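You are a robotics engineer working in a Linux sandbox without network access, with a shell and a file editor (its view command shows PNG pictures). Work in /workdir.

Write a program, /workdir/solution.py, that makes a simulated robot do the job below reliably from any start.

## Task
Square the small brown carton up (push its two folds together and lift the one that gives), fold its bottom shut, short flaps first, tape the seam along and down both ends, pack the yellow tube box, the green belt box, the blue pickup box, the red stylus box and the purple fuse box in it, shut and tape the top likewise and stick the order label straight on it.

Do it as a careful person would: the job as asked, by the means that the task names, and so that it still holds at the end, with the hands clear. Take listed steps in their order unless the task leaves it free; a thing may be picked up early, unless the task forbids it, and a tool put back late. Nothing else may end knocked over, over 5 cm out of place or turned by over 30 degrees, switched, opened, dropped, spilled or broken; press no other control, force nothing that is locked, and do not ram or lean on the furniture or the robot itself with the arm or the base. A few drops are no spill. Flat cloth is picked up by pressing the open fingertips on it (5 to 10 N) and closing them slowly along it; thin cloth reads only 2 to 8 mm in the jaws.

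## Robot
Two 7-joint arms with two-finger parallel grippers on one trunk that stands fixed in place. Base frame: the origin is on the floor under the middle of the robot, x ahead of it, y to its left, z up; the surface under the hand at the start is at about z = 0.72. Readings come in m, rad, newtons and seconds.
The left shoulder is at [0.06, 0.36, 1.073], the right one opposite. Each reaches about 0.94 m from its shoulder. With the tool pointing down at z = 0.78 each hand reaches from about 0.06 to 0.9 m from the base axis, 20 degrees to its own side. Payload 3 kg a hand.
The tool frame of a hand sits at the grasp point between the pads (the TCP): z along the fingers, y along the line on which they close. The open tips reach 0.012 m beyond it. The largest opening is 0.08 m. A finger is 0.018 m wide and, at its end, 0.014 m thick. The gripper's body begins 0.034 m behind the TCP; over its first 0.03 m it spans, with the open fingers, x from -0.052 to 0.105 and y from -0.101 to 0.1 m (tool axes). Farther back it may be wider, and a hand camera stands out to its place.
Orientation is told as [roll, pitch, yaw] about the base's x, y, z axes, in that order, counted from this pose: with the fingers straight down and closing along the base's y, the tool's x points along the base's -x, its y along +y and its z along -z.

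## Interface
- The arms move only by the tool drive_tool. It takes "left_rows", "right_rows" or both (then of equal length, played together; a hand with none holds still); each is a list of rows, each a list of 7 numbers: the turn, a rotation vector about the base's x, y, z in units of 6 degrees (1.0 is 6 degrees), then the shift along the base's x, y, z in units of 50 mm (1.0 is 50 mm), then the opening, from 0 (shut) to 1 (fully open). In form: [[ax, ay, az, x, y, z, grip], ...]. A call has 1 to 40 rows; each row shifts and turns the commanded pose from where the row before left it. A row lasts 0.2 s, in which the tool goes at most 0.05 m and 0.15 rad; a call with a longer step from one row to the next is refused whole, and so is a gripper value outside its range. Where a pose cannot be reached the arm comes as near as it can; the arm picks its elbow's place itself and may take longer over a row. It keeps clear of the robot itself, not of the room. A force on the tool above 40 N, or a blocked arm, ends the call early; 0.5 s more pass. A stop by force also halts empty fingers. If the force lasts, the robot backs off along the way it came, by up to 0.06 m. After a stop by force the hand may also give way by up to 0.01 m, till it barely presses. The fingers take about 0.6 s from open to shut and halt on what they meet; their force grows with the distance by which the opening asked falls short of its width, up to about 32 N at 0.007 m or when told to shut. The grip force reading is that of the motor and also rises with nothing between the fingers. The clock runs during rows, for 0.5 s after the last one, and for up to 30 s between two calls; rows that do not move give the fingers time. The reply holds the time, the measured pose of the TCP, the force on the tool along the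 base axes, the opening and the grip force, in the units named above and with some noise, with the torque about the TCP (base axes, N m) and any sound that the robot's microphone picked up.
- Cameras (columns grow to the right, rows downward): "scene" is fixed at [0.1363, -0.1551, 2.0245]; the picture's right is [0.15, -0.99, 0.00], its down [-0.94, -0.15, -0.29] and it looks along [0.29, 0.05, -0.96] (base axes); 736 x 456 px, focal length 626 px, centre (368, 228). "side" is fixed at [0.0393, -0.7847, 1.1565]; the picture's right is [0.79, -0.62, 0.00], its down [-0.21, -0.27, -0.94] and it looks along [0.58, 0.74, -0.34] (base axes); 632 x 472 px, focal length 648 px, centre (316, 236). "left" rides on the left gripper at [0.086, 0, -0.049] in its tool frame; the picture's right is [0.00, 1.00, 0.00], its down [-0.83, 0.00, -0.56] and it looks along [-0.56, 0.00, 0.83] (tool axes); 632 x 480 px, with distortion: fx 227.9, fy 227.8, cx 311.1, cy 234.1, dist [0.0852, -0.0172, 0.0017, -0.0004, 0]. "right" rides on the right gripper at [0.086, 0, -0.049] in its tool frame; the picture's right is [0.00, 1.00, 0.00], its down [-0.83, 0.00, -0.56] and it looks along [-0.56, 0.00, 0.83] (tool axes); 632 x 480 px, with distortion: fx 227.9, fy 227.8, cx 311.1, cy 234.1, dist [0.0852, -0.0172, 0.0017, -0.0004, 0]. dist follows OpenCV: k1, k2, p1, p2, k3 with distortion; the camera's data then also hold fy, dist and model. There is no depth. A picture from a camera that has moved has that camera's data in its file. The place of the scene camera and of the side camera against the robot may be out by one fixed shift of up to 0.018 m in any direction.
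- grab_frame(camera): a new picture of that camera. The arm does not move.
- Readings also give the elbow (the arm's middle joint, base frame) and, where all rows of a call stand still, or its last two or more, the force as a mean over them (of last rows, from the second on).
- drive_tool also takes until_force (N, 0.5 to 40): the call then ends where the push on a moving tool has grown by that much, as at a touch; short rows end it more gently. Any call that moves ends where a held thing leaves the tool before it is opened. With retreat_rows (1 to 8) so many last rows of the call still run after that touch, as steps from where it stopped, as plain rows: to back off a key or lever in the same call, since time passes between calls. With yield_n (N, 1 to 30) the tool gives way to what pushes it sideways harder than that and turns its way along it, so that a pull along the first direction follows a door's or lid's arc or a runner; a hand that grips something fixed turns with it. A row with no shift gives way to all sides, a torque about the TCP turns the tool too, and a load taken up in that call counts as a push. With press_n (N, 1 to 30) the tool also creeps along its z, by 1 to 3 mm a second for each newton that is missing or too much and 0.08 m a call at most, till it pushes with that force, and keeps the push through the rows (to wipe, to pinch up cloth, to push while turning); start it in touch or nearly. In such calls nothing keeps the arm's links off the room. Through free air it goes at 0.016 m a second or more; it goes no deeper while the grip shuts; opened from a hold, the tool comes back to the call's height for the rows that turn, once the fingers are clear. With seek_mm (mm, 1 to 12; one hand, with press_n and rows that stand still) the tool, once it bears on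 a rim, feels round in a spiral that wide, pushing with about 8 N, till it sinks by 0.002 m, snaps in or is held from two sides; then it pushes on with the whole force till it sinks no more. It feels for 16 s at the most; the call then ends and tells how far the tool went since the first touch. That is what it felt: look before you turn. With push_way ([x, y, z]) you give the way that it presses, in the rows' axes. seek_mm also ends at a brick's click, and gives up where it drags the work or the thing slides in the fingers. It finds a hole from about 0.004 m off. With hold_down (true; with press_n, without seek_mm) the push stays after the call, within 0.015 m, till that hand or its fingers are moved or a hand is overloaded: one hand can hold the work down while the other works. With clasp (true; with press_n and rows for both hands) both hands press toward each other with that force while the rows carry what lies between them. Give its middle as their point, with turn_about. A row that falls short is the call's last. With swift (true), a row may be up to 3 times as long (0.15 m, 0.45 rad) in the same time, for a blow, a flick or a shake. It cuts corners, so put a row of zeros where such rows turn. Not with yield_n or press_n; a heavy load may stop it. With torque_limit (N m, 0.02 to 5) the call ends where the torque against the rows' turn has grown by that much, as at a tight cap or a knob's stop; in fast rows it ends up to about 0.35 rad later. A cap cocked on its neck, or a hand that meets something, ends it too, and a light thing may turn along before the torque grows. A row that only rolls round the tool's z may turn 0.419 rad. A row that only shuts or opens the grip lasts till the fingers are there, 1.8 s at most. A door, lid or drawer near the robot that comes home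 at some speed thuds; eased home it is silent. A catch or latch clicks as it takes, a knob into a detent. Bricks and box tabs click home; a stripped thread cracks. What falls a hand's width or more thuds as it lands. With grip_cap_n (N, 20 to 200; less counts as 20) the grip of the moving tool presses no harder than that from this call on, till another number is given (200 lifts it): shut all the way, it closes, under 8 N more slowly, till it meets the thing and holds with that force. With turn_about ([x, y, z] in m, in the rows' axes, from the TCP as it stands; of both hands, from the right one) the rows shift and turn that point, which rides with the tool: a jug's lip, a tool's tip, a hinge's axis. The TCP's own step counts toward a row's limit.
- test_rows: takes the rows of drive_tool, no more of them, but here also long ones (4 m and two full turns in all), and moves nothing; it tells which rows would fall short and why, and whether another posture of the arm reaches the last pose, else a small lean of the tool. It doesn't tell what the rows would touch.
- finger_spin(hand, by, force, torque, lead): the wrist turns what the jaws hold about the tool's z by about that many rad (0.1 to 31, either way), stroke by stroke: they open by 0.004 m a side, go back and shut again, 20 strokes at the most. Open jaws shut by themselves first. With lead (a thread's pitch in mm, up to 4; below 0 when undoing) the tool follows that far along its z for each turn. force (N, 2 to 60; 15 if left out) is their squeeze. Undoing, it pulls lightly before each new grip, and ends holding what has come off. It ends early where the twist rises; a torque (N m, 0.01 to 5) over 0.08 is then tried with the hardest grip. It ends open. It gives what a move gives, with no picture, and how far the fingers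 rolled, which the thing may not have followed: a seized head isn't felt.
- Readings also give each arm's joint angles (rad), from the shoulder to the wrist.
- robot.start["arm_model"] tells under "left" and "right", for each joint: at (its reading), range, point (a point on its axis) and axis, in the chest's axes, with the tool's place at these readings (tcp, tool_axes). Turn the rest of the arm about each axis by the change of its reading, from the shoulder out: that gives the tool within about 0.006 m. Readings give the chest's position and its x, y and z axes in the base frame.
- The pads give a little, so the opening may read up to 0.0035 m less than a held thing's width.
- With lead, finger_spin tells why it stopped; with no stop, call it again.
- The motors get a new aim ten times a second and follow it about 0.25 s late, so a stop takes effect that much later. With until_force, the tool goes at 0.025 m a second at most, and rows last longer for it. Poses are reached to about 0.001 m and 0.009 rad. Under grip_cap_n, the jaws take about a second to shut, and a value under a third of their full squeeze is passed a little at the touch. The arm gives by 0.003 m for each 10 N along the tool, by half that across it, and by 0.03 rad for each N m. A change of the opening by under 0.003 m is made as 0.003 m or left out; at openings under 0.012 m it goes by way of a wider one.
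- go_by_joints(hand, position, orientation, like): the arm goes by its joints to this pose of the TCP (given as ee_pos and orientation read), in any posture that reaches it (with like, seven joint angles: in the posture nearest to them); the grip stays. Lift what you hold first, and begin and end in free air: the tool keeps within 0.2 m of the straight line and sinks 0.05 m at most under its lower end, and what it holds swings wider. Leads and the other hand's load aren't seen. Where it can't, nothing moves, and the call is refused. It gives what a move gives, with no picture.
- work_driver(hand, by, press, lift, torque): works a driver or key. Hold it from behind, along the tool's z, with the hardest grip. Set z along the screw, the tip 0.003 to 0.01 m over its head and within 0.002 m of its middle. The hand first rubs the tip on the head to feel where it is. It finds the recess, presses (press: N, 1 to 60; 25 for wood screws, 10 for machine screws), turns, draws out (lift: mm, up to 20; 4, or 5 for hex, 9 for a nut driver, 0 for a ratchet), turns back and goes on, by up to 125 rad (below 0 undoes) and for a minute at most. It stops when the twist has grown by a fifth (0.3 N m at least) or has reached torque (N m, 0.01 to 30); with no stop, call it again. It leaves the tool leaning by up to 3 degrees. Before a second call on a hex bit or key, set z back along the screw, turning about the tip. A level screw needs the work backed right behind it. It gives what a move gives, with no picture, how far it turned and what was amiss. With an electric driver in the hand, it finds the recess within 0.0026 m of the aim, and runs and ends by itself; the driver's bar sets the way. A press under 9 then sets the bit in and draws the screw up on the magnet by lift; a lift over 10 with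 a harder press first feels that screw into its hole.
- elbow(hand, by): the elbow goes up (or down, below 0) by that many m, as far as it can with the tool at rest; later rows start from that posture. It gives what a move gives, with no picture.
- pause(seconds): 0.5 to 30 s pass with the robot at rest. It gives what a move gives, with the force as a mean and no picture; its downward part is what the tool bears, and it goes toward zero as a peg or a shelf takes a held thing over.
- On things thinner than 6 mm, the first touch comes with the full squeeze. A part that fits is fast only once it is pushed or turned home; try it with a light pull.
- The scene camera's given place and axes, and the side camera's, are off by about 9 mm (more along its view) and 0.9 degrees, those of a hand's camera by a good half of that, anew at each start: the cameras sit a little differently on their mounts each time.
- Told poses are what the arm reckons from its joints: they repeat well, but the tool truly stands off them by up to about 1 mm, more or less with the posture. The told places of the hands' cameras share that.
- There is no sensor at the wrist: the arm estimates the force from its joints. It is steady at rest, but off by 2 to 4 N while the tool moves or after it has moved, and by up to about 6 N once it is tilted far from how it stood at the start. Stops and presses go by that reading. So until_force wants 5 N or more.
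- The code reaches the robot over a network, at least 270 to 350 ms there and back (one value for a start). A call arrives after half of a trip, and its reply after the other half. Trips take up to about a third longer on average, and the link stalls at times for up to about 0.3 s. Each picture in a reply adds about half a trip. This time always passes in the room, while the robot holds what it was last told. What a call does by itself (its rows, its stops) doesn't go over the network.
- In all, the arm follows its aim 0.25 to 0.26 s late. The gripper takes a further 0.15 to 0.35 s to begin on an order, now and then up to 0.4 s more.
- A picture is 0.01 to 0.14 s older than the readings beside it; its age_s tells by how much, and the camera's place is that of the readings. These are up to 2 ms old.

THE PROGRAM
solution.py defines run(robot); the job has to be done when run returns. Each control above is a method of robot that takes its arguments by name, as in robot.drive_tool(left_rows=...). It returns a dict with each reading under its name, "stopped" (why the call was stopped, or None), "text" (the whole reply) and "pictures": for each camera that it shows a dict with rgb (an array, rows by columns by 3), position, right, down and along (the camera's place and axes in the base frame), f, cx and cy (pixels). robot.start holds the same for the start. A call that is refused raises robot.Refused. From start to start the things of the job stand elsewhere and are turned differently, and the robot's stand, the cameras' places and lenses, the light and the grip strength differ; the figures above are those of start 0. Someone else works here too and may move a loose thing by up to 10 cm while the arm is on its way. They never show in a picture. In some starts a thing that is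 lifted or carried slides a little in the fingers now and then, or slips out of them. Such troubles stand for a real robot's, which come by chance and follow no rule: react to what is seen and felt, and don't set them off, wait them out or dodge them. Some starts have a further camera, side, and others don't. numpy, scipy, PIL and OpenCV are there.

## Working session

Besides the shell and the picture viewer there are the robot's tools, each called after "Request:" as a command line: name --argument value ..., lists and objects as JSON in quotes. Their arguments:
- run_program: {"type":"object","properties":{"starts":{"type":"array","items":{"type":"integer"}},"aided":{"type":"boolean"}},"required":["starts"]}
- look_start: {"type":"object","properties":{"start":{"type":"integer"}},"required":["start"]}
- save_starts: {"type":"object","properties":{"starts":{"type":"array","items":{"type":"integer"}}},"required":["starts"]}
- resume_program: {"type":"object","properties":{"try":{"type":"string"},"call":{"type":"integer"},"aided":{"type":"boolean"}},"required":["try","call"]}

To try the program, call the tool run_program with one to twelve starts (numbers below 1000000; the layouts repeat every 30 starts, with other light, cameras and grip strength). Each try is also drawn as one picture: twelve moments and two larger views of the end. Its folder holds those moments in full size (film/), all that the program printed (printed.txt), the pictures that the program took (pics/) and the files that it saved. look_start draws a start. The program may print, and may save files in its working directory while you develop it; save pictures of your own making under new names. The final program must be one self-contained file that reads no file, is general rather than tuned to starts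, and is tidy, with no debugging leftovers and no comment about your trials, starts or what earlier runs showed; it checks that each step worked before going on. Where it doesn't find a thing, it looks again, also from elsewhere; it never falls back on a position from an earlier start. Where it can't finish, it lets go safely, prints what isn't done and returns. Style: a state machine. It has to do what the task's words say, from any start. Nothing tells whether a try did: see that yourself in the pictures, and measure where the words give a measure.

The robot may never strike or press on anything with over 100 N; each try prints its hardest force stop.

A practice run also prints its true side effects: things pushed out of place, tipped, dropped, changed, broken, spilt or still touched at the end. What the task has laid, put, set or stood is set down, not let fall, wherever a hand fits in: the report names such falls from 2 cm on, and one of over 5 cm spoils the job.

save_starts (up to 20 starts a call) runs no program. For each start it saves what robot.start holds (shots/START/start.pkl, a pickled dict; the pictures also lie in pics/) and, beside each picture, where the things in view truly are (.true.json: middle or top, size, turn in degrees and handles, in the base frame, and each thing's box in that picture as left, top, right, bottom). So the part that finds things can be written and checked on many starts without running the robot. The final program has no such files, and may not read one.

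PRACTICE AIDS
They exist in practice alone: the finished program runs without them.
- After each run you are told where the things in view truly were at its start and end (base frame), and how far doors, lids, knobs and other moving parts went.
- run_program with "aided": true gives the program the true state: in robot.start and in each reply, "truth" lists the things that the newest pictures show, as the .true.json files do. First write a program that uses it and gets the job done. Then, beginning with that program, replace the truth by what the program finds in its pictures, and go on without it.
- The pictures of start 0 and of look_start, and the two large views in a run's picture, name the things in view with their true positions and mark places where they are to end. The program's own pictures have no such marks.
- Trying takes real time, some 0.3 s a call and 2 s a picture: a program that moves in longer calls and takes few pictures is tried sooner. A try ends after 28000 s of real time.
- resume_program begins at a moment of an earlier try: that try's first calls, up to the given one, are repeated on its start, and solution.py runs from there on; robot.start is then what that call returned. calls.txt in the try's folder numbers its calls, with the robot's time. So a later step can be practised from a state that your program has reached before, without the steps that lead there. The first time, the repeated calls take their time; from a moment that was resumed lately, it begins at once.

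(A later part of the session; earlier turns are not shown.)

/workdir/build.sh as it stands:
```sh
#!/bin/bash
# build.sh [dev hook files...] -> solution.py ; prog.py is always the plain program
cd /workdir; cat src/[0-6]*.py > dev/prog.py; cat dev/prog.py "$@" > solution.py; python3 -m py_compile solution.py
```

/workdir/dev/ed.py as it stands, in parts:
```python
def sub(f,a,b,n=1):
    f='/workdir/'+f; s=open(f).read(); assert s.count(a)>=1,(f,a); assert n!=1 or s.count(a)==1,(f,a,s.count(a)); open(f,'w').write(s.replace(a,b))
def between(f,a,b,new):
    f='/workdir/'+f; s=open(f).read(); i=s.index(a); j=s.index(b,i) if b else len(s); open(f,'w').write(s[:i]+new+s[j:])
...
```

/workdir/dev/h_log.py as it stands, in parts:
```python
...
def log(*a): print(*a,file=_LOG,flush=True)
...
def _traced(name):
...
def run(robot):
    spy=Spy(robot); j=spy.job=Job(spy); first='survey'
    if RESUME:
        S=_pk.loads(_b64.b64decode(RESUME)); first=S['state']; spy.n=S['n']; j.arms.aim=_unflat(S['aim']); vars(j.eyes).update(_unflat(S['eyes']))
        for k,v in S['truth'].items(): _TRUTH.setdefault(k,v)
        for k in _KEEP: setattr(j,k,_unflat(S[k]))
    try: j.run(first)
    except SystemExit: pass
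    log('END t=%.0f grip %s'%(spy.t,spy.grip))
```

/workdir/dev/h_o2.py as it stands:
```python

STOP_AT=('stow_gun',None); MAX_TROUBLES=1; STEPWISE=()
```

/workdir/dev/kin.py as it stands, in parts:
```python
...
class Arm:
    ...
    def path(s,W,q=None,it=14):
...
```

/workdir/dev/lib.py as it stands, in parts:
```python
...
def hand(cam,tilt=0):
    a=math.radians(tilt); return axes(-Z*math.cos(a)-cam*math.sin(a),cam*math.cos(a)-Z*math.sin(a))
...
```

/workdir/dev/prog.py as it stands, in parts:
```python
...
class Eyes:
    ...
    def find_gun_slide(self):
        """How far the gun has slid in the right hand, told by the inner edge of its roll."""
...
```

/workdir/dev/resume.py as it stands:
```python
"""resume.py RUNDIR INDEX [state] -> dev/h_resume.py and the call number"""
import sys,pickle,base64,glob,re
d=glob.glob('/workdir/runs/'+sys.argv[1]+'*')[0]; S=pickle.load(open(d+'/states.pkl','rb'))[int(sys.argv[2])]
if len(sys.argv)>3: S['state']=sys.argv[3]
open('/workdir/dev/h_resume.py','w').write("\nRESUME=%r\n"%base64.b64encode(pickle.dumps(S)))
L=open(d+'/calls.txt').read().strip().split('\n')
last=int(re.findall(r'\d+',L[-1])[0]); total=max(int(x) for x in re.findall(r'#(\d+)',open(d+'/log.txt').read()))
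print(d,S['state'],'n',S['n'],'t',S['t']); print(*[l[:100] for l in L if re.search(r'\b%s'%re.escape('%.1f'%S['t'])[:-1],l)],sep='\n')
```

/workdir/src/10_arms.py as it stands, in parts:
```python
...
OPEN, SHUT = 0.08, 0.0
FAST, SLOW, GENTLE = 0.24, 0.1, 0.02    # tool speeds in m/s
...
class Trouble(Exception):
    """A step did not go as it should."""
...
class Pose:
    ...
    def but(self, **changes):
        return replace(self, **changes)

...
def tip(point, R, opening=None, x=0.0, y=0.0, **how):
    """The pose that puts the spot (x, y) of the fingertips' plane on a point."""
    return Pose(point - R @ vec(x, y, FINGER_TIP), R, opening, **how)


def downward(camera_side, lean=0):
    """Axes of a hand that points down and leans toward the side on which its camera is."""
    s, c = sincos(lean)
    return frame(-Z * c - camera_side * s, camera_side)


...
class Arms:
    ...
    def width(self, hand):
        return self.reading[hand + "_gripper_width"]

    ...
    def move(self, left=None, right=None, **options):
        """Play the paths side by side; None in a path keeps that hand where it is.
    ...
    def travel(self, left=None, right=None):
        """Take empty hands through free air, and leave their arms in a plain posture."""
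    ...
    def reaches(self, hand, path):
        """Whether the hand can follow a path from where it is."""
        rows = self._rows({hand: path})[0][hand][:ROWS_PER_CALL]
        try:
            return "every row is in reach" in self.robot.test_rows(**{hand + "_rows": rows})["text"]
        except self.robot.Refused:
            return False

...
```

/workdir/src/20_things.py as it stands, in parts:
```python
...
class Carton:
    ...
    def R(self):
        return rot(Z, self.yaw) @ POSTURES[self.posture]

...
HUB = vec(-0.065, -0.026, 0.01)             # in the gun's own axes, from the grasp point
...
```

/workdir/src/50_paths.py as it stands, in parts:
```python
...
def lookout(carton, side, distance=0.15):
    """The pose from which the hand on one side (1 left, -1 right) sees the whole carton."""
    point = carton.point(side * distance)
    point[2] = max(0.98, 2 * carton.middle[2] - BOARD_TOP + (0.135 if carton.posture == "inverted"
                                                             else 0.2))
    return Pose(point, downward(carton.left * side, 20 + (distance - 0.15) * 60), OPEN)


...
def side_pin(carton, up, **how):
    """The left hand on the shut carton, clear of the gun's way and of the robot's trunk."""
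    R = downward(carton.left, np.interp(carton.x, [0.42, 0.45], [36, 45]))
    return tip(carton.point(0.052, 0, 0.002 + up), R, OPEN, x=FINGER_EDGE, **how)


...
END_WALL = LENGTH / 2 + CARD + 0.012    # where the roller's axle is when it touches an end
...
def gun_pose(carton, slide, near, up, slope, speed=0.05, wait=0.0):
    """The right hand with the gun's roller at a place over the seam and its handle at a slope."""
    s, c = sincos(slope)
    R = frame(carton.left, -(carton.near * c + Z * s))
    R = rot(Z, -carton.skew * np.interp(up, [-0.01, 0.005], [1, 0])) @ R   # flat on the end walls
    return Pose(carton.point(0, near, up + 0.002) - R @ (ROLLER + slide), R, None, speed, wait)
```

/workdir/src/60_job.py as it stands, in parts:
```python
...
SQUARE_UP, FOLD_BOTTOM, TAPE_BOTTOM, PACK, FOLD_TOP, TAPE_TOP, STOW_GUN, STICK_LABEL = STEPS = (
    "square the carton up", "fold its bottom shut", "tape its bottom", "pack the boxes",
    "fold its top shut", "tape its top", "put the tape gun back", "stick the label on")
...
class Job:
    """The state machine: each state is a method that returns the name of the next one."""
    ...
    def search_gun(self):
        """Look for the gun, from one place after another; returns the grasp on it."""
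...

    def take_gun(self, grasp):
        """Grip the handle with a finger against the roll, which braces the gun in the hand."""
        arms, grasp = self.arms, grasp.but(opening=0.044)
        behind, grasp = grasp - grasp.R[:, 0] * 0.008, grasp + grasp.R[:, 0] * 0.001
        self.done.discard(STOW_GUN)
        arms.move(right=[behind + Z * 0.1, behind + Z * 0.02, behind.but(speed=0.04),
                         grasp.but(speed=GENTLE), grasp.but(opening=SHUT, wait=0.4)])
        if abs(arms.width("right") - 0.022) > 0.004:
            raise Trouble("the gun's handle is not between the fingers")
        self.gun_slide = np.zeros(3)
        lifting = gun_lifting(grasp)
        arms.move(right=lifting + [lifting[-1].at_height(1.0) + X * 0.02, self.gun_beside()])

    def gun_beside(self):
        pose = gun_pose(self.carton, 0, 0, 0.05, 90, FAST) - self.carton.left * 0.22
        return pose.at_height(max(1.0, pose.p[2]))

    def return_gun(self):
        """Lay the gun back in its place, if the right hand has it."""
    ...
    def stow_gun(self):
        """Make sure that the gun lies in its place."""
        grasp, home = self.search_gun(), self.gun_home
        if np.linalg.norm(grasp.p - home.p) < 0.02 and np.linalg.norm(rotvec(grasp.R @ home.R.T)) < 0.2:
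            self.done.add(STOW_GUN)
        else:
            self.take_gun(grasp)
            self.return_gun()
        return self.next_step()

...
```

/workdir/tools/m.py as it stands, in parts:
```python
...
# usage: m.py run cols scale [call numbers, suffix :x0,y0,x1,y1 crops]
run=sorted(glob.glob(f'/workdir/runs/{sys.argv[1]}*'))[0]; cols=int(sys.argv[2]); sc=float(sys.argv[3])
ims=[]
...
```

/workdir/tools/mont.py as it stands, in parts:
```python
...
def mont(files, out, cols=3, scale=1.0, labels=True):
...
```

Request:
resume_program --try "076_start74" --call 55 --aided true

```text
start 74: the program crashed; ended at 237 s after 25 calls; force stops 0; side effects: none; picture: runs/077_start74/film.png
truly, at the start (base frame, m): small brown carton middle [0.485, -0.032, 0.732], turned -90.0 degrees; yellow tube box middle [0.718, 0.145, 0.737], turned -92.0 degrees; small brown carton inside top [0.448, -0.033, 0.801], turned -90.0 degrees; green belt box middle [0.555, 0.155, 0.741], turned -90.0 degrees; blue pickup box middle [0.47, 0.2, 0.747], turned -90.0 degrees; red stylus box middle [0.386, 0.094, 0.743], turned -18.0 degrees; purple fuse box middle [0.39, 0.155, 0.741], turned -90.0 degrees; order label middle [0.573, -0.358, 0.805], turned -90.0 degrees; label feeder middle [0.611, -0.358, 0.767], turned -90.0 degrees; carton leaflet middle [0.783, -0.15, 0.853], turned -90.0 degrees; small brown carton back top flap middle [0.563, -0.167, 0.74], turned to 0.0 degrees (shut 90.0, open 0.0); small brown carton back wall middle [0.485, -0.167, 0.74], turned to 178.0 degrees (shut 90.0, open 0.0); packing job board middle [0.51, -0.15, 0.725], turned -90.0 degrees; small brown carton left top flap middle [0.559, 0.0, 0.738], turned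 to 0.0 degrees (shut 90.0, open 0.0); small brown carton back bottom flap middle [0.407, -0.167, 0.74], turned to 0.0 degrees (shut 90.0, open 0.0); small brown carton left wall middle [0.485, 0.0, 0.738], turned to 2.0 degrees (shut 90.0, open 0.0)
truly, at the end (base frame, m): small brown carton middle [0.503, -0.125, 0.841], turned 23.0 degrees; yellow tube box middle [0.718, 0.145, 0.737], turned -92.0 degrees; small brown carton inside top [0.477, -0.061, 0.879], turned 23.0 degrees; green belt box middle [0.555, 0.155, 0.741], turned -90.0 degrees; blue pickup box middle [0.47, 0.2, 0.747], turned -90.0 degrees; red stylus box middle [0.409, 0.311, 0.733], turned 0.0 degrees; purple fuse box middle [0.39, 0.155, 0.741], turned -90.0 degrees; order label middle [0.573, -0.358, 0.805], turned -90.0 degrees; small brown carton back bottom flap middle [0.469, -0.026, 0.884], turned to 90.3 degrees (shut 90.0, open 0.0); small brown carton front bottom flap middle [0.49, -0.093, 0.884], turned to 90.3 degrees (shut 90.0, open 0.0); small brown carton back wall middle [0.456, 0.006, 0.841], turned to 92.8 degrees (shut 90.0, open 0.0); small brown carton right bottom flap middle [0.541, -0.032, 0.881], turned to 90.0 degrees (shut 90.0, open 0.0); small brown carton left bottom flap middle [0.418, -0.087, 0.881], turned to 90.0 degrees (shut 90.0, open 0.0); small brown carton right wall middle [0.574, -0.02, 0.841], turned to 87.2 degrees (shut 90.0, open 0.0); small brown carton left wall middle [0.385, -0.098, 0.841], turned to 87.2 degrees (shut 90.0, open 0.0); small brown carton back top flap middle [0.456, 0.005, 0.764], turned to 1.4 degrees (shut 90.0, open 0.0)
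truly, parts that move: small brown carton back top flap turns from 90 (shut) to 0 (open) degrees: 0 at the start, -0.2 to 2 on the way, 1.4 at the end; small brown carton back wall turns from 90 (shut) to 0 (open) degrees: 178 at the start, 56 to 178 on the way, 92.8 at the end; small brown carton left top flap turns from 90 (shut) to 0 (open) degrees: 0 at the start, 0 to 0 on the way, 0 at the end; small brown carton back bottom flap turns from 90 (shut) to 0 (open) degrees: 0 at the start, -1.5 to 90.3 on the way, 90.3 at the end; small brown carton left wall turns from 90 (shut) to 0 (open) degrees: 2 at the start, 2 to 124 on the way, 87.2 at the end; small brown carton left bottom flap turns from 90 (shut) to 0 (open) degrees: 0 at the start, 0 to 90.5 on the way, 90 at the end; small brown carton front bottom flap turns from 90 (shut) to 0 (open) degrees: 0 at the start, 0 to 90.4 on the way, 90.3 at the end; small brown carton front top flap turns from 90 (shut) to 0 (open) degrees: 0 at the start, 0 to 2.1 on the way, 0.8 at the end
In 'tape': a pose was out of reach
Traceback (most recent call last):
  File "solution.py", line 2125, in run
    try: j.run(first)
         ~~~~~^^^^^^^
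  File "solution.py", line 1386, in run
    state = getattr(self, state)()
  File "solution.py", line 2090, in g
    try: return f(self)
                ~^^^^^^
  File "solution.py", line 1801, in inspect_tape
    elif self.strips[carton.posture] < 3:
         ~~~~~~~~~~~^^^^^^^^^^^^^^^^
KeyError: 'inverted'
```

```bash
cd /workdir; sed -i "s/for k in _KEEP: setattr(j,k,_unflat(S\[k\]))/for k in _KEEP: setattr(j,k,_unflat(S[k]))\n        j.strips=Counter(j.strips)/" dev/h_log.py; cat > tools/l.sh <<'E'
#!/bin/bash
# l.sh RUN from to : compact log lines
python3 - "$@" <<'P'
import sys,re,glob
d=glob.glob('/workdir/runs/'+sys.argv[1]+'*')[0]; a,b=int(sys.argv[2]),int(sys.argv[3]); w=int(sys.argv[4]) if len(sys.argv)>4 else 230
T=re.sub(r'\n  #\d+ ~',' |',open(d+'/log.txt').read()); n=0
for l in T.split('\n'):
    m=re.match(r'  #(\d+)',l)
    if m: n=int(m[1])
    if a<=n<=b:
        l=re.sub(r' [a-z]{2,3}-?\d+(?= |$)',lambda m:m[0] if re.match(r' ([bf][bt]f|[lr][bt]f)',m[0]) and len(sys.argv)>5 else '',l); l=re.sub(r'[lr]e\[[^]]*\]\[[^]]*\] ?','',l); l=l.replace('0.','.').replace(' drive','').replace('  ',' ')
        print(l[:w])
P
E
chmod +x tools/l.sh; tools/l.sh 077 62 76 300; sed -n 8,14p runs/077*/joints.txt
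```

```text
 #62 t178 r[.6606,.0002,1.0905]F[0,2,-5]w.0218 C[.504,-.126,.841]y22t90 | roller l.4 n-135.7 u41.4 Fn-1.1 Fz-4.8 Tz-.18 gun[27,-18,15] G23
 see find_gun_sli [.99] 0s [-.7, .0, .6]
 #64 t182 r[.6326,-.0116,1.0677]F[-1,3,-5]w.0218 heard: rip C[.504,-.126,.841]y23t90 | roller l.9 n-105.8 u19.1 Fn.1 Fz-5.1 Tz-.22 gun[30,-17,16] G23
 #65 t186 r[.5525,-.0451,1.0706]F[1,4,9]w.0218 heard: rip C[.504,-.126,.841]y23t90 | roller l.9 n-5.3 u14.9 Fn-2.6 Fz8.8 Tz-.15 gun[29,-17,16] G23
 #66 t193 l[.4596,-.0098,.9009]F[1,3,18]w.0799 r[.4666,-.0807,1.071]F[0,3,9]w.0218 heard: rip C[.504,-.126,.841]y23t90 | roller l1.1 n39.7 u14.9 Fn-1.4 Fz9.3 Tz-.12 gun[29,-17,16] G23
 #67 t199 r[.2457,-.1688,.9855]F[1,3,-4]w.0218 right hand out of reach, approached as far as the arm can: row 22 (row 22: joint 4, 7 at its end (1 is at the shoulder); short by .005 m and .035 rad) heard: rip C[.504,-.126,.841]y23t90
 TROUBLE a pose was out of reach
 #68 t206 r[.5576,-.4702,1.0003]F[-3,1,-4]w.0218 heard: snap C[.504,-.126,.841]y23t90 | roller l-329.1 n188.5 u3.6 Fn2.6 Fz-4.5 Tz.06 gun[29,-17,15] G23
 #69 t213 r[.5375,-.4696,.9745]F[-1,0,-1]w.0439 C[.504,-.126,.841]y23t90 | roller l-305.7 n245.7 u74.1 Fn.9 Fz-.9 Tz.12 G0
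 #70 t214 r[.4972,-.4295,1.0542]F[-2,0,-1]w.0439 C[.504,-.126,.841]y23t90 | G0
 #71 t218 go_by r[.4985,-.4287,1.0545]F[-1,-1,0]w.0439 C[.504,-.126,.841]y23t90
 #72 t220 l[.4449,.0233,1.0611]F[1,1,-1]w.0799 C[.503,-.125,.841]y23t90 | G0
 #73 t222 r[.4984,-.4284,1.0539]F[0,0,0]w.0541 C[.503,-.125,.841]y23t90 | G0
[1] assess t=222 inverted .479 -.059 y112.3 s2 [90 87 89 90]
 #74 t225 l[.4211,.0791,1.0879]F[2,1,-1]w.0799 r[.5361,-.1991,1.0872]F[0,-1,1]w.0799 C[.503,-.125,.841]y23t90 | G0
 #75 t228 go_by l[.4223,.0786,1.0878]F[0,0,3]w.0799 C[.503,-.125,.841]y23t90
 see find_carton [.8] 1s ('inverted', 'inverted', [.9, .9], [-1.6, -.8], [87, 87, 77, 74], [90, 90, 90, 90])
[2] inspect_tape t=228 inverted .480 -.059 y111.4 s2 [87 87 77 74]
66 tape [2.78, -0.55, -2.2, 2.59, -0.27, -0.4, -0.53] [-1.23, 1.39, 1.57, 2.4, 0.26, 0.81, -1.85] [0.28, 0.37, 1.32] [0.24, -0.62, 1.13]
67 tape [2.78, -0.55, -2.2, 2.59, -0.26, -0.4, -0.53] [-2.0, 0.68, 1.79, 3.03, 0.82, 1.19, -3.64] [0.28, 0.37, 1.32] [0.06, -0.56, 1.33]
68 tape [2.78, -0.55, -2.2, 2.59, -0.26, -0.4, -0.53] [-1.62, -0.91, 1.38, 2.54, 1.71, 0.87, -1.34] [0.28, 0.37, 1.32] [0.15, -0.12, 1.28]
69 tape [2.78, -0.55, -2.2, 2.59, -0.26, -0.4, -0.53] [-1.83, -0.99, 1.46, 2.3, 1.04, 1.26, -0.94] [0.28, 0.37, 1.32] [0.21, -0.13, 1.25]
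70 tape [2.78, -0.55, -2.2, 2.59, -0.26, -0.4, -0.53] [-1.59, -1.03, 1.18, 2.36, 0.92, 1.43, -0.87] [0.28, 0.37, 1.32] [0.14, -0.11, 1.26]
71 tape [2.78, -0.55, -2.2, 2.59, -0.26, -0.4, -0.53] [-0.14, -0.29, -0.01, 2.43, -0.0, 1.0, -0.15] [0.28, 0.37, 1.32] [0.05, -0.36, 1.4]
72 tape [1.77, -0.56, -1.2, 2.66, -0.49, 0.07, -0.25] [-0.14, -0.29, -0.01, 2.44, -0.0, 1.0, -0.15] [0.16, 0.48, 1.36] [0.05, -0.36, 1.4]
```

```bash
cd /workdir; cat > dev/h_t3.py <<'E'

EXPS=[(-0.046,28,0.006,0.024,0.15),(-0.023,21,0.006,0.02,0.07),(0.0,21,0.006,0.02,0.15)]
def _tape(self):
    arms, carton = self.arms, self.carton
    def go(*p,**o): arms.move(right=list(p),**o)
    for k,(side,slope,d0,d1,speed) in enumerate(EXPS):
        def at(*place, **how): return gun_pose(carton, self.gun_slide, *place, **how)+carton.left*side
        self.take_gun(self.search_gun())
        go(at(-0.135, 0.04, 97, speed=FAST, wait=0.2)); self.gun_slide=self.eyes.find_gun_slide()
        go(at(-0.127, -0.03, 97, speed=0.12), at(-0.12, -0.064, 97, speed=SLOW), at(0.008 - END_WALL, -0.064, 97, speed=0.03), at(0.026 - END_WALL, -0.006, 97, speed=0.06), at(-0.105, 0.018, 97))
        go(at(-0.088, 0.018, 88), at(-0.085, 0.009, 87, speed=GENTLE), at(-0.05, 0.009, 86))
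        if k==0:
            pin = arms.aim["left"].but(opening=OPEN)
            arms.move([pin + Z * 0.05, pin + Z * 0.07 + carton.left * 0.14, side_pin(carton, 0.05) + carton.left * 0.04, None, side_pin(carton, 0.01, speed=SLOW), side_pin(carton, -0.008, speed=GENTLE)],[None, None, None, at(0.04, 0.0085, 85, speed=SLOW)])
        go(at(0.097, 0.008, 82), at(0.112, 0.009, 72), at(0.124, 0.006, 52, speed=SLOW), at(0.122, -0.003, 30, speed=SLOW,wait=0.2))
        log('reach',[(s,arms.reaches('right',[at(0.122,-0.003,s),at(END_WALL-0.02,-0.052,s)])) for s in (16,18,20,22)])
        go(at(0.122,-0.003,slope,wait=0.2))
        go(at(END_WALL - d0, -0.004, slope, speed=0.03), at(END_WALL - d1, -0.052, slope, speed=speed, wait=0.2))
        go(at(0.112, -0.048, 40), at(0.122, -0.05, 55))
        go(at(0.16, -0.035, 55, speed=0.15), at(0.16, 0.1, 80, speed=0.15),self.gun_beside())
        self.return_gun()
    arms.move([side_pin(carton, 0.06) + carton.left * 0.03]); arms.travel(lookout(carton, 1, 0.2))
    self.strips[carton.posture]=3
    return 'inspect_tape'
Job.tape=_tape; _traced('tape')
E
./build.sh dev/h_log.py dev/h_cmp.py dev/h_o2.py dev/h_t3.py dev/h_resume.py
```

```text
(no output)
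```

Request:
resume_program --try "076_start74" --call 55

```text
start 74: the program ran to its end; ended at 213 s after 24 calls; force stops 1, the hardest at 46 N; side effects: sc label feed is still touched; sc carton back bottom is still touched; sc carton front bottom is still touched; picture: runs/078_start74/film.png
truly, at the start (base frame, m): small brown carton middle [0.485, -0.032, 0.732], turned -90.0 degrees; yellow tube box middle [0.718, 0.145, 0.737], turned -92.0 degrees; small brown carton inside top [0.448, -0.033, 0.801], turned -90.0 degrees; green belt box middle [0.555, 0.155, 0.741], turned -90.0 degrees; blue pickup box middle [0.47, 0.2, 0.747], turned -90.0 degrees; red stylus box middle [0.386, 0.094, 0.743], turned -18.0 degrees; purple fuse box middle [0.39, 0.155, 0.741], turned -90.0 degrees; order label middle [0.573, -0.358, 0.805], turned -90.0 degrees; label feeder middle [0.611, -0.358, 0.767], turned -90.0 degrees; carton leaflet middle [0.783, -0.15, 0.853], turned -90.0 degrees; small brown carton back top flap middle [0.563, -0.167, 0.74], turned to 0.0 degrees (shut 90.0, open 0.0); small brown carton back wall middle [0.485, -0.167, 0.74], turned to 178.0 degrees (shut 90.0, open 0.0); packing job board middle [0.51, -0.15, 0.725], turned -90.0 degrees; small brown carton left top flap middle [0.559, 0.0, 0.738], turned to 0.0 degrees (shut 90.0, open 0.0); small brown carton back bottom flap middle [0.407, -0.167, 0.74], turned to 0.0 degrees (shut 90.0, open 0.0); small brown carton left wall middle [0.485, 0.0, 0.738], turned to 2.0 degrees (shut 90.0, open 0.0)
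truly, at the end (base frame, m): small brown carton middle [0.503, -0.124, 0.841], turned 23.0 degrees; yellow tube box middle [0.718, 0.145, 0.737], turned -92.0 degrees; small brown carton inside top [0.476, -0.06, 0.879], turned 23.0 degrees; green belt box middle [0.555, 0.155, 0.741], turned -90.0 degrees; blue pickup box middle [0.47, 0.2, 0.747], turned -90.0 degrees; red stylus box middle [0.409, 0.311, 0.733], turned 0.0 degrees; purple fuse box middle [0.39, 0.155, 0.741], turned -90.0 degrees; order label middle [0.573, -0.358, 0.805], turned -90.0 degrees; small brown carton left bottom flap middle [0.418, -0.086, 0.881], turned to 89.6 degrees (shut 90.0, open 0.0); small brown carton left wall middle [0.385, -0.097, 0.841], turned to 87.3 degrees (shut 90.0, open 0.0); small brown carton front bottom flap middle [0.49, -0.092, 0.887], turned to 86.0 degrees (shut 90.0, open 0.0); small brown carton back bottom flap middle [0.469, -0.025, 0.887], turned to 86.1 degrees (shut 90.0, open 0.0); red tape gun middle [0.542, -0.46, 0.759], turned -176.0 degrees; label feeder middle [0.611, -0.358, 0.767], turned -90.0 degrees; small brown carton back wall middle [0.456, 0.007, 0.841], turned to 92.7 degrees (shut 90.0, open 0.0); small brown carton left top flap middle [0.385, -0.097, 0.768], turned to 0.0 degrees (shut 90.0, open 0.0)
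truly, parts that move: small brown carton back top flap turns from 90 (shut) to 0 (open) degrees: 0 at the start, 0 to 1.6 on the way, 0.7 at the end; small brown carton back wall turns from 90 (shut) to 0 (open) degrees: 178 at the start, 92.6 to 178 on the way, 92.7 at the end; small brown carton left top flap turns from 90 (shut) to 0 (open) degrees: 0 at the start, 0 to 0 on the way, 0 at the end; small brown carton back bottom flap turns from 90 (shut) to 0 (open) degrees: 0 at the start, 0 to 90.3 on the way, 86.1 at the end; small brown carton left wall turns from 90 (shut) to 0 (open) degrees: 2 at the start, 2 to 87.4 on the way, 87.3 at the end; small brown carton left bottom flap turns from 90 (shut) to 0 (open) degrees: 90 at the start, 88.6 to 90 on the way, 89.6 at the end; small brown carton front bottom flap turns from 90 (shut) to 0 (open) degrees: 90.3 at the start, 52.8 to 90.3 on the way, 86 at the end; small brown carton right bottom flap turns from 90 (shut) to 0 (open) degrees: 90 at the start, 88.6 to 90 on the way, 89.6 at the end
In 'tape': stopped in row 8 (right hand): the held thing left the tool; the commanded pose is now the measured one
stop at tape stopped in row 6 (right hand): the force on the tool passed its limit at 46 N (the readings are from after the stop); the commanded pose is now the measured one
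```

```bash
cd /workdir; tools/l.sh 078 60 90 250
```

```text
 #60 t169 r[.5386,-.4683,.7743]F[1,1,0]w.0218  | G24
 #61 t171 r[.5394,-.4689,.8702]F[0,0,1]w.0 stopped in row 8 (right hand): the held thing left the tool; the commanded pose is now the measured one 
 TROUBLE stopped in row 8 (right hand): the held thing left the tool; the commanded pose is now the measured one
 #62 t175 l[.4184,-.0875,1.0659]F[0,1,0]w.0099  | G17
 #63 t179 r[.512,-.4687,1.0591]F[0,2,0]w.0099  | roller l-309.9 n233.5 u65.0 Fn-.3 Fz.1 Tz-.07 G0
[1] assess t=179 inverted .479 -.059 y112.3 s2 [90 87 89 90]
 #64 t183 l[.4227,.0785,1.087]F[2,-2,0]w.0796 r[.5349,-.1997,1.0892]F[-2,2,-1]w.0796  | G0
 #65 t189 go_by r[.536,-.198,1.088]F[0,0,1]w.0796 
 see find_carton [.76] 1s ('inverted', 'inverted', [-1.6, 5.2], [-.2, .2], [90, 86, 58, 54], [90, 90, 90, 90])
[2] pin t=189 inverted .479 -.056 y112.8 s3 [90 86 58 54]
 #68 t192 r[.5951,-.333,1.0884]F[-2,1,0]w.0796  | G0
 #69 t199 l[.4131,-.0842,.9]F[2,0,15]w.0476  | G0
[3] inspect_flaps t=199 inverted .479 -.056 y112.8 s3 [90 90 90 90]
 #70 t200 r[.556,-.2411,1.0879]F[-1,-1,-1]w.0796  | G0
 #72 t202 r[.5949,-.3317,1.0878]F[1,1,-1]w.0796  | G0
 see find_carton [.87] 1s ('inverted', 'inverted', [-2.7, 5.8], [-.7, -.8], [90, 89, 88, 89], [90, 90, 90, 90])
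[4] tape t=202 inverted .477 -.055 y112.3 s2 [90 89 88 89]
 #74 t207 r[.4783,-.4476,.9506]F[0,-2,1]w.0796  | G0
 #75 t209 go_by r[.4792,-.4484,.9504]F[-2,0,1]w.0796 
 see find_gun [.94, .94] 0s ([568.1, -441.7, 774.0], [.0, -.0, 4.2])
 #77 t212 r[.5771,-.4411,.8172]F[-2,-1,4]w.0439 stopped in row 6 (right hand): the force on the tool passed its limit at 46 N (the readings are from after the stop); the commanded pose is now the measured one 
 TROUBLE stopped in row 6 (right hand): the force on the tool passed its limit at 46 N (the readings are from after the stop); the commanded pose is now the measured one
END t=212 grip 23.5
```

```bash
cd /workdir; ls runs/078*/pics | grep png | tr '\n' ' '; python3 - <<'E'
import glob,cv2,sys
sys.path.insert(0,'/workdir')
from tools.mont import mont
P=sorted(glob.glob('/workdir/runs/078*/pics/*right.png')); F=sorted(glob.glob('/workdir/runs/078*/film/*.png'))
a=cv2.imread(P[1])[0:330,100:560]; b=cv2.imread(P[-2])[0:330,100:560]
mont([a,b],'/workdir/v/a.png',2,1.5)
E
sed -n '/^def hand_points/,/^def ranked/p' src/40_grasps.py | head -60; grep -n 'def ' src/40_grasps.py
```

```text
080_right.png 089_left.png 090_right.png 095_right.png 097_right.png 100_right.png 103_scene.png 104_left.png 105_right.png 7:def surface_points(middle, size, spacing=0.012):
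24:def clearance(pose, obstacles):
33:def stretch(pose):
40:def effort(pose, obstacles):
66:    def width(self, box):
69:    def oddness(self):
73:    def pose(self, box):
82:def packing_reach(item):
87:def packing_grips(box, item):
95:def turning_grips(box, item):
106:def resting(point, R, size):
111:def moving_grips(box):
120:def ranked(grips, box, obstacles):
```

View /workdir/v/a.png

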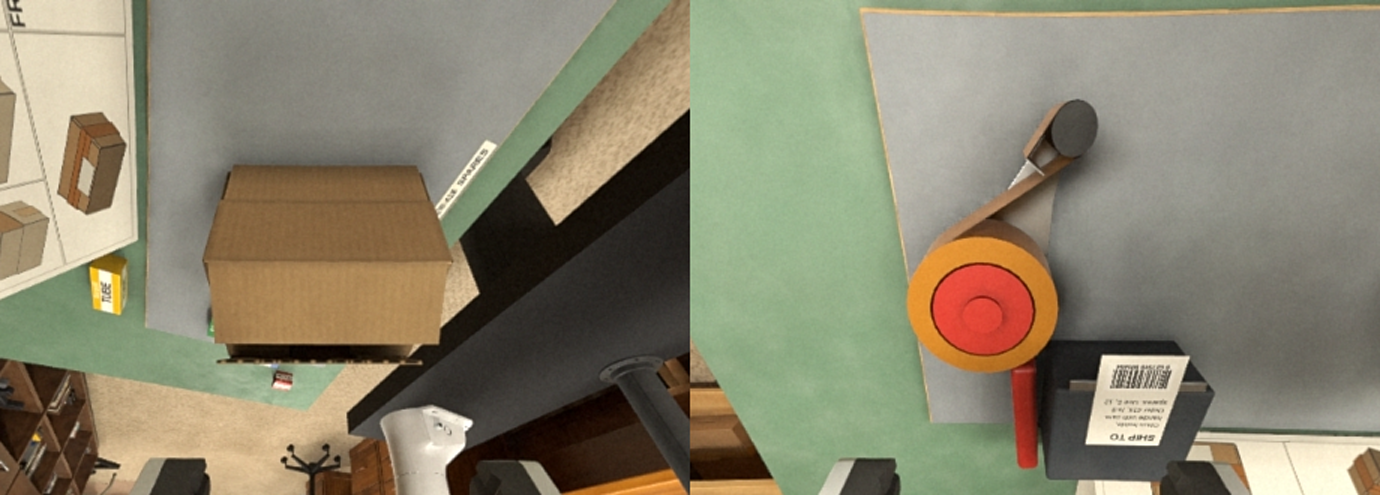

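```bash
cd /workdir; sed -n 1,58p src/40_grasps.py; python3 - <<'E'
import glob,cv2,sys
sys.path.insert(0,'/workdir')
from tools.mont import mont
P=sorted(glob.glob('/workdir/runs/077*/pics/*right.png')); print(P)
a=cv2.imread(P[1]); b=cv2.imread(sorted(glob.glob('/workdir/runs/078*/pics/*right.png'))[-1])
mont([a,b],'/workdir/v/a.png',2,0.9)
E
```

```text
# -------------------------------------------------------------------------------------- grasps

LEFT_SHOULDER = vec(0.06, 0.36, 1.073)
SPARE_OPENING = 0.018


def surface_points(middle, size, spacing=0.012):
    """Points all over a block that lies along the axes."""
    grids = [np.linspace(-s / 2, s / 2, max(2, int(s / spacing) + 1)) for s in size]
    points = np.array(list(itertools.product(*grids)))
    return points[np.isclose(np.abs(points), np.divide(size, 2)).any(axis=1)] + middle


HAND_POINTS = np.vstack([
    surface_points((0, 0, -0.05), (0.042, 0.204, 0.032)),
    surface_points((0, 0, -0.1), (0.06, 0.204, 0.068), 0.02),
    surface_points((-0.041, 0, -0.062), (0.022, 0.04, 0.048)),
    surface_points((0.093, 0, -0.06), (0.036, 0.036, 0.036)),
    surface_points((0, 0, -0.2), (0.1, 0.1, 0.14), 0.03)])
FINGER_POINTS = np.vstack([surface_points((0, 0.007, 0), (0.018, 0.014, 0.024), 0.007),
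                           surface_points((0, 0.0135, -0.023), (0.018, 0.027, 0.022), 0.009)])


def clearance(pose, obstacles):
    """How far the hand stays from the obstacles, at a pose and on its way there and away."""
    finger = FINGER_POINTS + Y * pose.opening / 2
    points = np.vstack([HAND_POINTS, finger, finger * vec(1, -1, 1)]) @ pose.R.T
    places = (pose, pose.back(0.025), pose.back(0.06), pose + Z * 0.03)
    points = np.vstack([points + place.p for place in places])
    return min(block.distance(points).min() for block in obstacles)


def stretch(pose):
    """How far from the shoulder the left wrist has to be for a pose."""
    wrist = pose.back(0.207).p - LEFT_SHOULDER
    along = wrist @ pose.R[:, 2]
    return math.hypot(along, np.linalg.norm(wrist - along * pose.R[:, 2]) - 0.088)


def effort(pose, obstacles):
    """How awkward a pose is for the left hand, or None if it cannot be taken."""
    twist = abs(heading("left", pose.R) + 60 - bearing(pose.p - LEFT_SHOULDER))
    if twist > 150 or max(stretch(pose), stretch(pose + Z * 0.1)) > 0.705:
        return None
    room = clearance(pose, obstacles)
    if room < 0.002:
        return None
    return twist / 180 + max(0, stretch(pose) - 0.66) * 20 + max(0, 0.008 - room) * 200


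@dataclass
class Grip:
    """A way to hold a box, told in the box's own axes so that it holds wherever the box is.

    With a roll or a yaw the jaws meet the box askew and straighten it as they shut. A box that
    lies on the wrong face is set down leaning, so that it falls on the right one.
    """
    quarter_turns: int
['/workdir/runs/077_start74/pics/079_right.png', '/workdir/runs/077_start74/pics/084_right.png', '/workdir/runs/077_start74/pics/102_right.png', '/workdir/runs/077_start74/pics/105_right.png']
```

View /workdir/v/a.png

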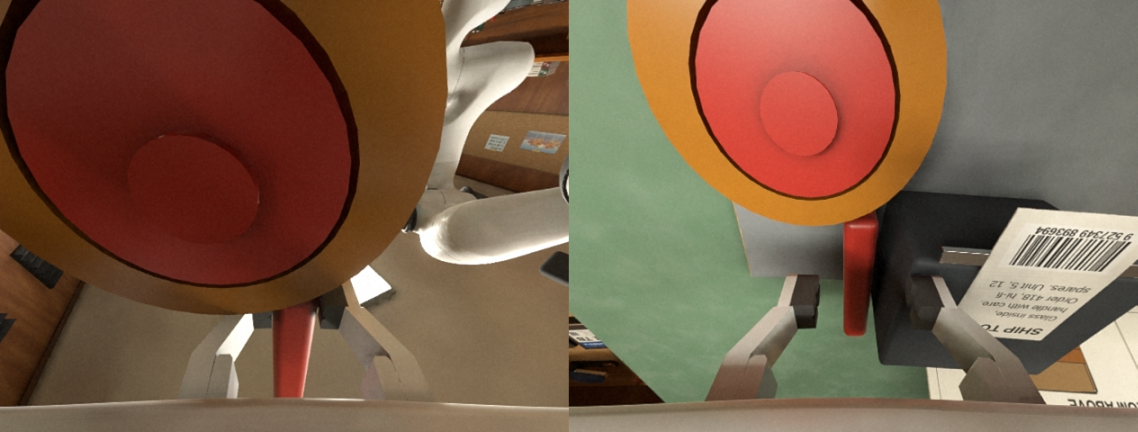

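```bash
cd /workdir; cat > /tmp/e2.py <<'E'
exec(open('dev/ed.py').read())
between(J,'''    def take_gun(self, grasp):''','''        if abs(arms.width("right") - 0.022)''','''    def drag_gun(self, grasp):
        """Slide the gun back to its place with the fingertips on its hub."""
        start, end = (tip(pose.p + pose.R @ downward(-X) @ HUB, pose.R, 0.04)
                      for pose in (grasp, self.gun_home))
        self.arms.move(right=[self.arms.aim["right"] + Z * 0.03, start + Z * 0.07, start + Z * 0.01,
                              (start - Z * 0.004).but(speed=GENTLE),
                              (end - Z * 0.004).but(speed=0.04), end + Z * 0.1])

    def take_gun(self):
        """Grip the handle with a finger against the roll, which braces the gun in the hand."""
        arms = self.arms
        self.done.discard(STOW_GUN)
        for _ in range(3):
            grasp = self.search_gun().but(opening=0.044)
            behind = grasp - grasp.R[:, 0] * 0.008
            arms.move(right=[behind + Z * 0.1, behind + Z * 0.052])
            if not arms.move(right=[behind.but(speed=GENTLE)], until_force=8):
                break
            self.drag_gun(grasp)
        else:
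            raise Trouble("there is no room for the fingers at the gun's handle")
        grasp += grasp.R[:, 0] * 0.001
        arms.move(right=[grasp.but(speed=GENTLE), grasp.but(opening=SHUT, wait=0.4)])
''')
sub(J,'self.take_gun(grasp)','self.take_gun()'); sub(J,'self.take_gun(self.search_gun())','self.take_gun()')
E
python3 /tmp/e2.py; sed -i 's/self.take_gun(self.search_gun())/self.take_gun()/' dev/h_t3.py; python3 dev/resume.py 078_start74 4; ./build.sh dev/h_log.py dev/h_cmp.py dev/h_o2.py dev/h_t3.py dev/h_resume.py; tail -14 runs/078*/calls.txt
```

```text
/workdir/runs/078_start74 tape n 73 t 202.1
71 202.1 s drive_tool
72 202.5 s grab_frame
66 189.5 s grab_frame
67 192.2 s drive_tool
68 198.6 s drive_tool
69 200.1 s drive_tool
70 200.4 s grab_frame
71 202.1 s drive_tool
72 202.5 s grab_frame
73 207.0 s drive_tool
74 208.9 s go_by_joints
75 209.2 s grab_frame
76 211.7 s drive_tool
77 212.0 s grab_frame
78 212.5 s grab_frame
79 213.1 s grab_frame
```

Request:
resume_program --try "078_start74" --call 71

```text
start 74: the program ran to its end; ended at 255 s after 32 calls; force stops 0; side effects: sc carton back bottom is still touched; sc carton front bottom is still touched; picture: runs/079_start74/film.png
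truly, at the start (base frame, m): small brown carton middle [0.485, -0.032, 0.732], turned -90.0 degrees; yellow tube box middle [0.718, 0.145, 0.737], turned -92.0 degrees; small brown carton inside top [0.448, -0.033, 0.801], turned -90.0 degrees; green belt box middle [0.555, 0.155, 0.741], turned -90.0 degrees; blue pickup box middle [0.47, 0.2, 0.747], turned -90.0 degrees; red stylus box middle [0.386, 0.094, 0.743], turned -18.0 degrees; purple fuse box middle [0.39, 0.155, 0.741], turned -90.0 degrees; order label middle [0.573, -0.358, 0.805], turned -90.0 degrees; label feeder middle [0.611, -0.358, 0.767], turned -90.0 degrees; carton leaflet middle [0.783, -0.15, 0.853], turned -90.0 degrees; small brown carton back top flap middle [0.563, -0.167, 0.74], turned to 0.0 degrees (shut 90.0, open 0.0); small brown carton back wall middle [0.485, -0.167, 0.74], turned to 178.0 degrees (shut 90.0, open 0.0); packing job board middle [0.51, -0.15, 0.725], turned -90.0 degrees; small brown carton left top flap middle [0.559, 0.0, 0.738], turned to 0.0 degrees (shut 90.0, open 0.0); small brown carton back bottom flap middle [0.407, -0.167, 0.74], turned to 0.0 degrees (shut 90.0, open 0.0); small brown carton left wall middle [0.485, 0.0, 0.738], turned to 2.0 degrees (shut 90.0, open 0.0)
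truly, at the end (base frame, m): small brown carton middle [0.504, -0.125, 0.841], turned 23.0 degrees; yellow tube box middle [0.718, 0.145, 0.737], turned -92.0 degrees; small brown carton inside top [0.477, -0.061, 0.879], turned 23.0 degrees; green belt box middle [0.555, 0.155, 0.741], turned -90.0 degrees; blue pickup box middle [0.47, 0.2, 0.747], turned -90.0 degrees; red stylus box middle [0.409, 0.311, 0.733], turned 0.0 degrees; purple fuse box middle [0.39, 0.155, 0.741], turned -90.0 degrees; order label middle [0.573, -0.358, 0.805], turned -90.0 degrees; small brown carton left bottom flap middle [0.418, -0.087, 0.881], turned to 90.0 degrees (shut 90.0, open 0.0); small brown carton left wall middle [0.386, -0.099, 0.841], turned to 87.2 degrees (shut 90.0, open 0.0); small brown carton front bottom flap middle [0.49, -0.093, 0.884], turned to 90.3 degrees (shut 90.0, open 0.0); small brown carton back bottom flap middle [0.469, -0.027, 0.884], turned to 90.3 degrees (shut 90.0, open 0.0); small brown carton back wall middle [0.456, 0.005, 0.841], turned to 92.8 degrees (shut 90.0, open 0.0); small brown carton left top flap middle [0.386, -0.099, 0.768], turned to 0.0 degrees (shut 90.0, open 0.0); small brown carton right bottom flap middle [0.541, -0.033, 0.881], turned to 90.0 degrees (shut 90.0, open 0.0); small brown carton front top flap middle [0.503, -0.125, 0.764], turned to 0.8 degrees (shut 90.0, open 0.0)
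truly, parts that move: small brown carton back top flap turns from 90 (shut) to 0 (open) degrees: 0 at the start, 0 to 1.9 on the way, 1.1 at the end; small brown carton back wall turns from 90 (shut) to 0 (open) degrees: 178 at the start, 92.6 to 178 on the way, 92.8 at the end; small brown carton left top flap turns from 90 (shut) to 0 (open) degrees: 0 at the start, 0 to 0 on the way, 0 at the end; small brown carton back bottom flap turns from 90 (shut) to 0 (open) degrees: 0 at the start, 0 to 90.3 on the way, 90.3 at the end; small brown carton left wall turns from 90 (shut) to 0 (open) degrees: 2 at the start, 2 to 87.4 on the way, 87.2 at the end; small brown carton left bottom flap turns from 90 (shut) to 0 (open) degrees: 90 at the start, 88.6 to 90 on the way, 90 at the end; small brown carton front bottom flap turns from 90 (shut) to 0 (open) degrees: 90.3 at the start, 52.8 to 90.3 on the way, 90.3 at the end; small brown carton right bottom flap turns from 90 (shut) to 0 (open) degrees: 90 at the start, 88.6 to 90 on the way, 90 at the end
In 'tape': the tape gun is not in sight
stop at tape the tape gun is not in sight
```

```bash
cd /workdir; tools/l.sh 079 73 90 200; python3 - <<'E'
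import glob,cv2,sys
sys.path.insert(0,'/workdir')
from tools.mont import mont
P=sorted(glob.glob('/workdir/runs/079*/pics/*right.png')); print([p[-13:] for p in P])
mont([P[0],P[1]],'/workdir/v/a.png',2,0.9)
E
```

```text
 #74 t206 r[.4784,-.4479,.9508]F[-2,0,0]w.0799  | G0
 #75 t208 go_by r[.4798,-.4487,.9498]F[-1,0,0]w.0799 
 see find_gun [] 0s None
 #77 t210 r[.4086,-.3688,.9996]F[-1,1,1]w.0799  | G0
 see find_gun [] 0s None
 #79 t212 r[.5295,-.3681,1.0002]F[-3,2,1]w.0799  | G0
 see find_gun [] 0s None
 #81 t214 r[.4088,-.5491,1.0002]F[-1,0,0]w.0799  | G0
 see find_gun [] 0s None
 TROUBLE the tape gun is not in sight
 #83 t218 l[.4096,-.1769,1.0422]F[0,-1,0]w.0592  | G0
 #84 t219 r[.4089,-.549,1.0004]F[0,-1,0]w.0799  | G0
[1] assess t=219 inverted .477 -.055 y112.3 s2 [90 89 88 89]
 #85 t224 l[.4202,.0843,1.0891]F[2,0,-1]w.0799 r[.5349,-.1938,1.0883]F[0,2,1]w.0799  | G0
 #86 t227 go_by l[.421,.0832,1.0875]F[0,2,3]w.0799 
 see find_carton [.72] 1s ('inverted', 'inverted', [-.3, 3.2], [-.6, .4], [90, 87, 57, 54], [90, 90, 90, 90])
[2] pin t=227 inverted .480 -.058 y112.4 s3 [90 87 57 54]
 #89 t231 r[.5943,-.3352,1.0886]F[-1,-1,0]w.0799  | G0
 #90 t237 l[.4147,-.0858,.8999]F[3,-1,14]w.0473  | G0
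[3] inspect_flaps t=237 inverted .480 -.058 y112.4 s3 [90 90 90 90]
['100_right.png', '103_right.png', '105_right.png', '107_right.png', '114_right.png', '119_right.png', '121_right.png', '123_right.png', '125_right.png', '127_right.png', '130_right.png', '133_right.png']
```

View /workdir/v/a.png

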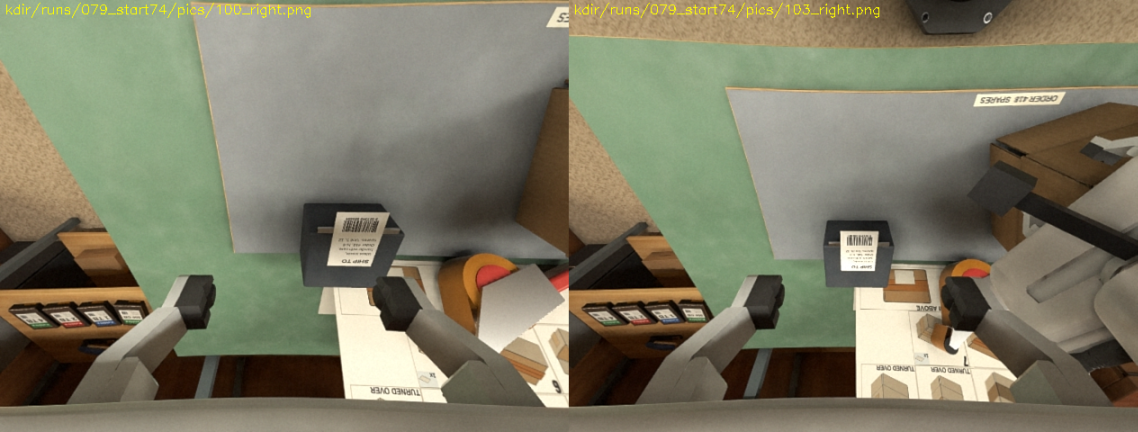

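```bash
cd /workdir; grep -B2 -H 'drive.*left the tool' runs/0[5-7]*/log.txt | grep -v '~' | sed 's/; the commanded pose is now the measured one//; s#runs/##; s#/log.txt##' | cut -c1-200 | grep -v '^--'; grep -c 'find_gun_sli\|find_gun_in' runs/0[67]*/log.txt | awk -F: '{s+=$2} END {print s, "gun lifts"}'
```

```text
057_start26-  #86 t258 drive l[0.6844,0.3118,0.9289]F[-1,1,-2]w0.0323  C[0.535,-0.046,0.775]y-166t90 btf-82 bw93 ftf-81 ltf0 lw87 rtf0
057_start26:  #87 t260 drive l[0.6616,0.2629,0.9316]F[0,2,-2]w0.0057 stopped in row 3 (left hand): the held thing left the tool heard: thud C[0.535,-0.046,0.775]y-166t90 btf-82 bw93 ftf-81 lbf90 ltf0 
059_start1-  S [-50, 8, 85] -> n-55.0 u8.7 F n-1.7 l0.0 z1.9 T 0.34 0.11 -0.94 w0.0279 gun[40, -30, 12] C[0, 0, 0] 
059_start1:  #64 t157 drive l[0.5375,0.1334,0.9623]F[-1,-1,1]w0.0799 r[0.6819,0.0056,1.0761]F[-3,0,5]w0.0 stopped in row 5 (right hand): the held thing left the tool heard: rip, thud, thud C[0.337,-0.
061_start3-  #216 t531 drive r[0.4885,-0.3697,0.7745]F[1,1,1]w0.0219  C[0.437,-0.011,0.775]y-153t90 btf90 bw93 fbf90 ftf90 rbf90 rtf90 rw87
061_start3:  #217 t533 drive r[0.489,-0.3697,0.8349]F[2,-2,0]w0.0 stopped in row 5 (right hand): the held thing left the tool C[0.437,-0.011,0.775]y-153t90 btf88 bw93 fbf90 ftf84 rbf90 rtf90 rw87
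061_start3-  #231 t576 drive r[0.4999,-0.3625,0.7734]F[-4,1,2]w0.0219  C[0.431,0.005,0.775]y-151t90 btf90 bw93 ftf90 rbf90 rtf90 rw87
061_start3:  #232 t578 drive r[0.4996,-0.3632,0.8426]F[1,-2,2]w0.0 stopped in row 6 (right hand): the held thing left the tool C[0.431,0.005,0.775]y-151t90 btf88 bw93 fbf90 ftf84 rbf90 rtf90 rw87
061_start58-  #60 t153 drive r[0.6328,-0.2986,1.1064]F[0,-1,-4]w0.0219  C[0.598,-0.133,0.841]y-1t90 bbf90 bw93 fbf90 lbf90 ltf0 lw87 rbf90
061_start58:  #61 t156 drive r[0.7551,-0.1394,1.0918]F[0,1,0]w0.0 stopped in row 5 (right hand): the held thing left the tool heard: thud C[0.598,-0.133,0.841]y-1t90 bbf88 bw93 fbf88 ftf1 lbf90 ltf0 l
064_start1-  #220 t561 drive l[0.6902,0.3116,0.929]F[0,0,0]w0.0344  C[0.606,-0.048,0.775]y178t90 btf-82 bw93 ftf-82 ltf0 lw87 rtf0
064_start1:  #221 t563 drive l[0.6673,0.2419,0.9309]F[-1,0,-1]w0.0 stopped in row 6 (left hand): the held thing left the tool heard: thud C[0.606,-0.048,0.775]y178t90 bbf90 btf-82 bw93 ftf-82 ltf0 lw8
076_start19-  #84 t278 drive r[0.5371,-0.3696,0.7733]F[1,0,1]w0.0218  C[0.513,-0.029,0.841]y22t90 bbf90 bw93 fbf90 lbf90 ltf0 lw87
076_start19:  #85 t282 drive r[0.5493,-0.3699,0.9496]F[2,0,1]w0.0 stopped in row 12 (right hand): the held thing left the tool C[0.513,-0.029,0.841]y22t90 bbf89 bw93 fbf89 ftf1 lbf90 ltf0 lw87 rbf90
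078_start74-  #60 t169 drive r[0.5386,-0.4683,0.7743]F[1,1,0]w0.0218  
078_start74:  #61 t171 drive r[0.5394,-0.4689,0.8702]F[0,0,1]w0.0 stopped in row 8 (right hand): the held thing left the tool 
135 gun lifts
```

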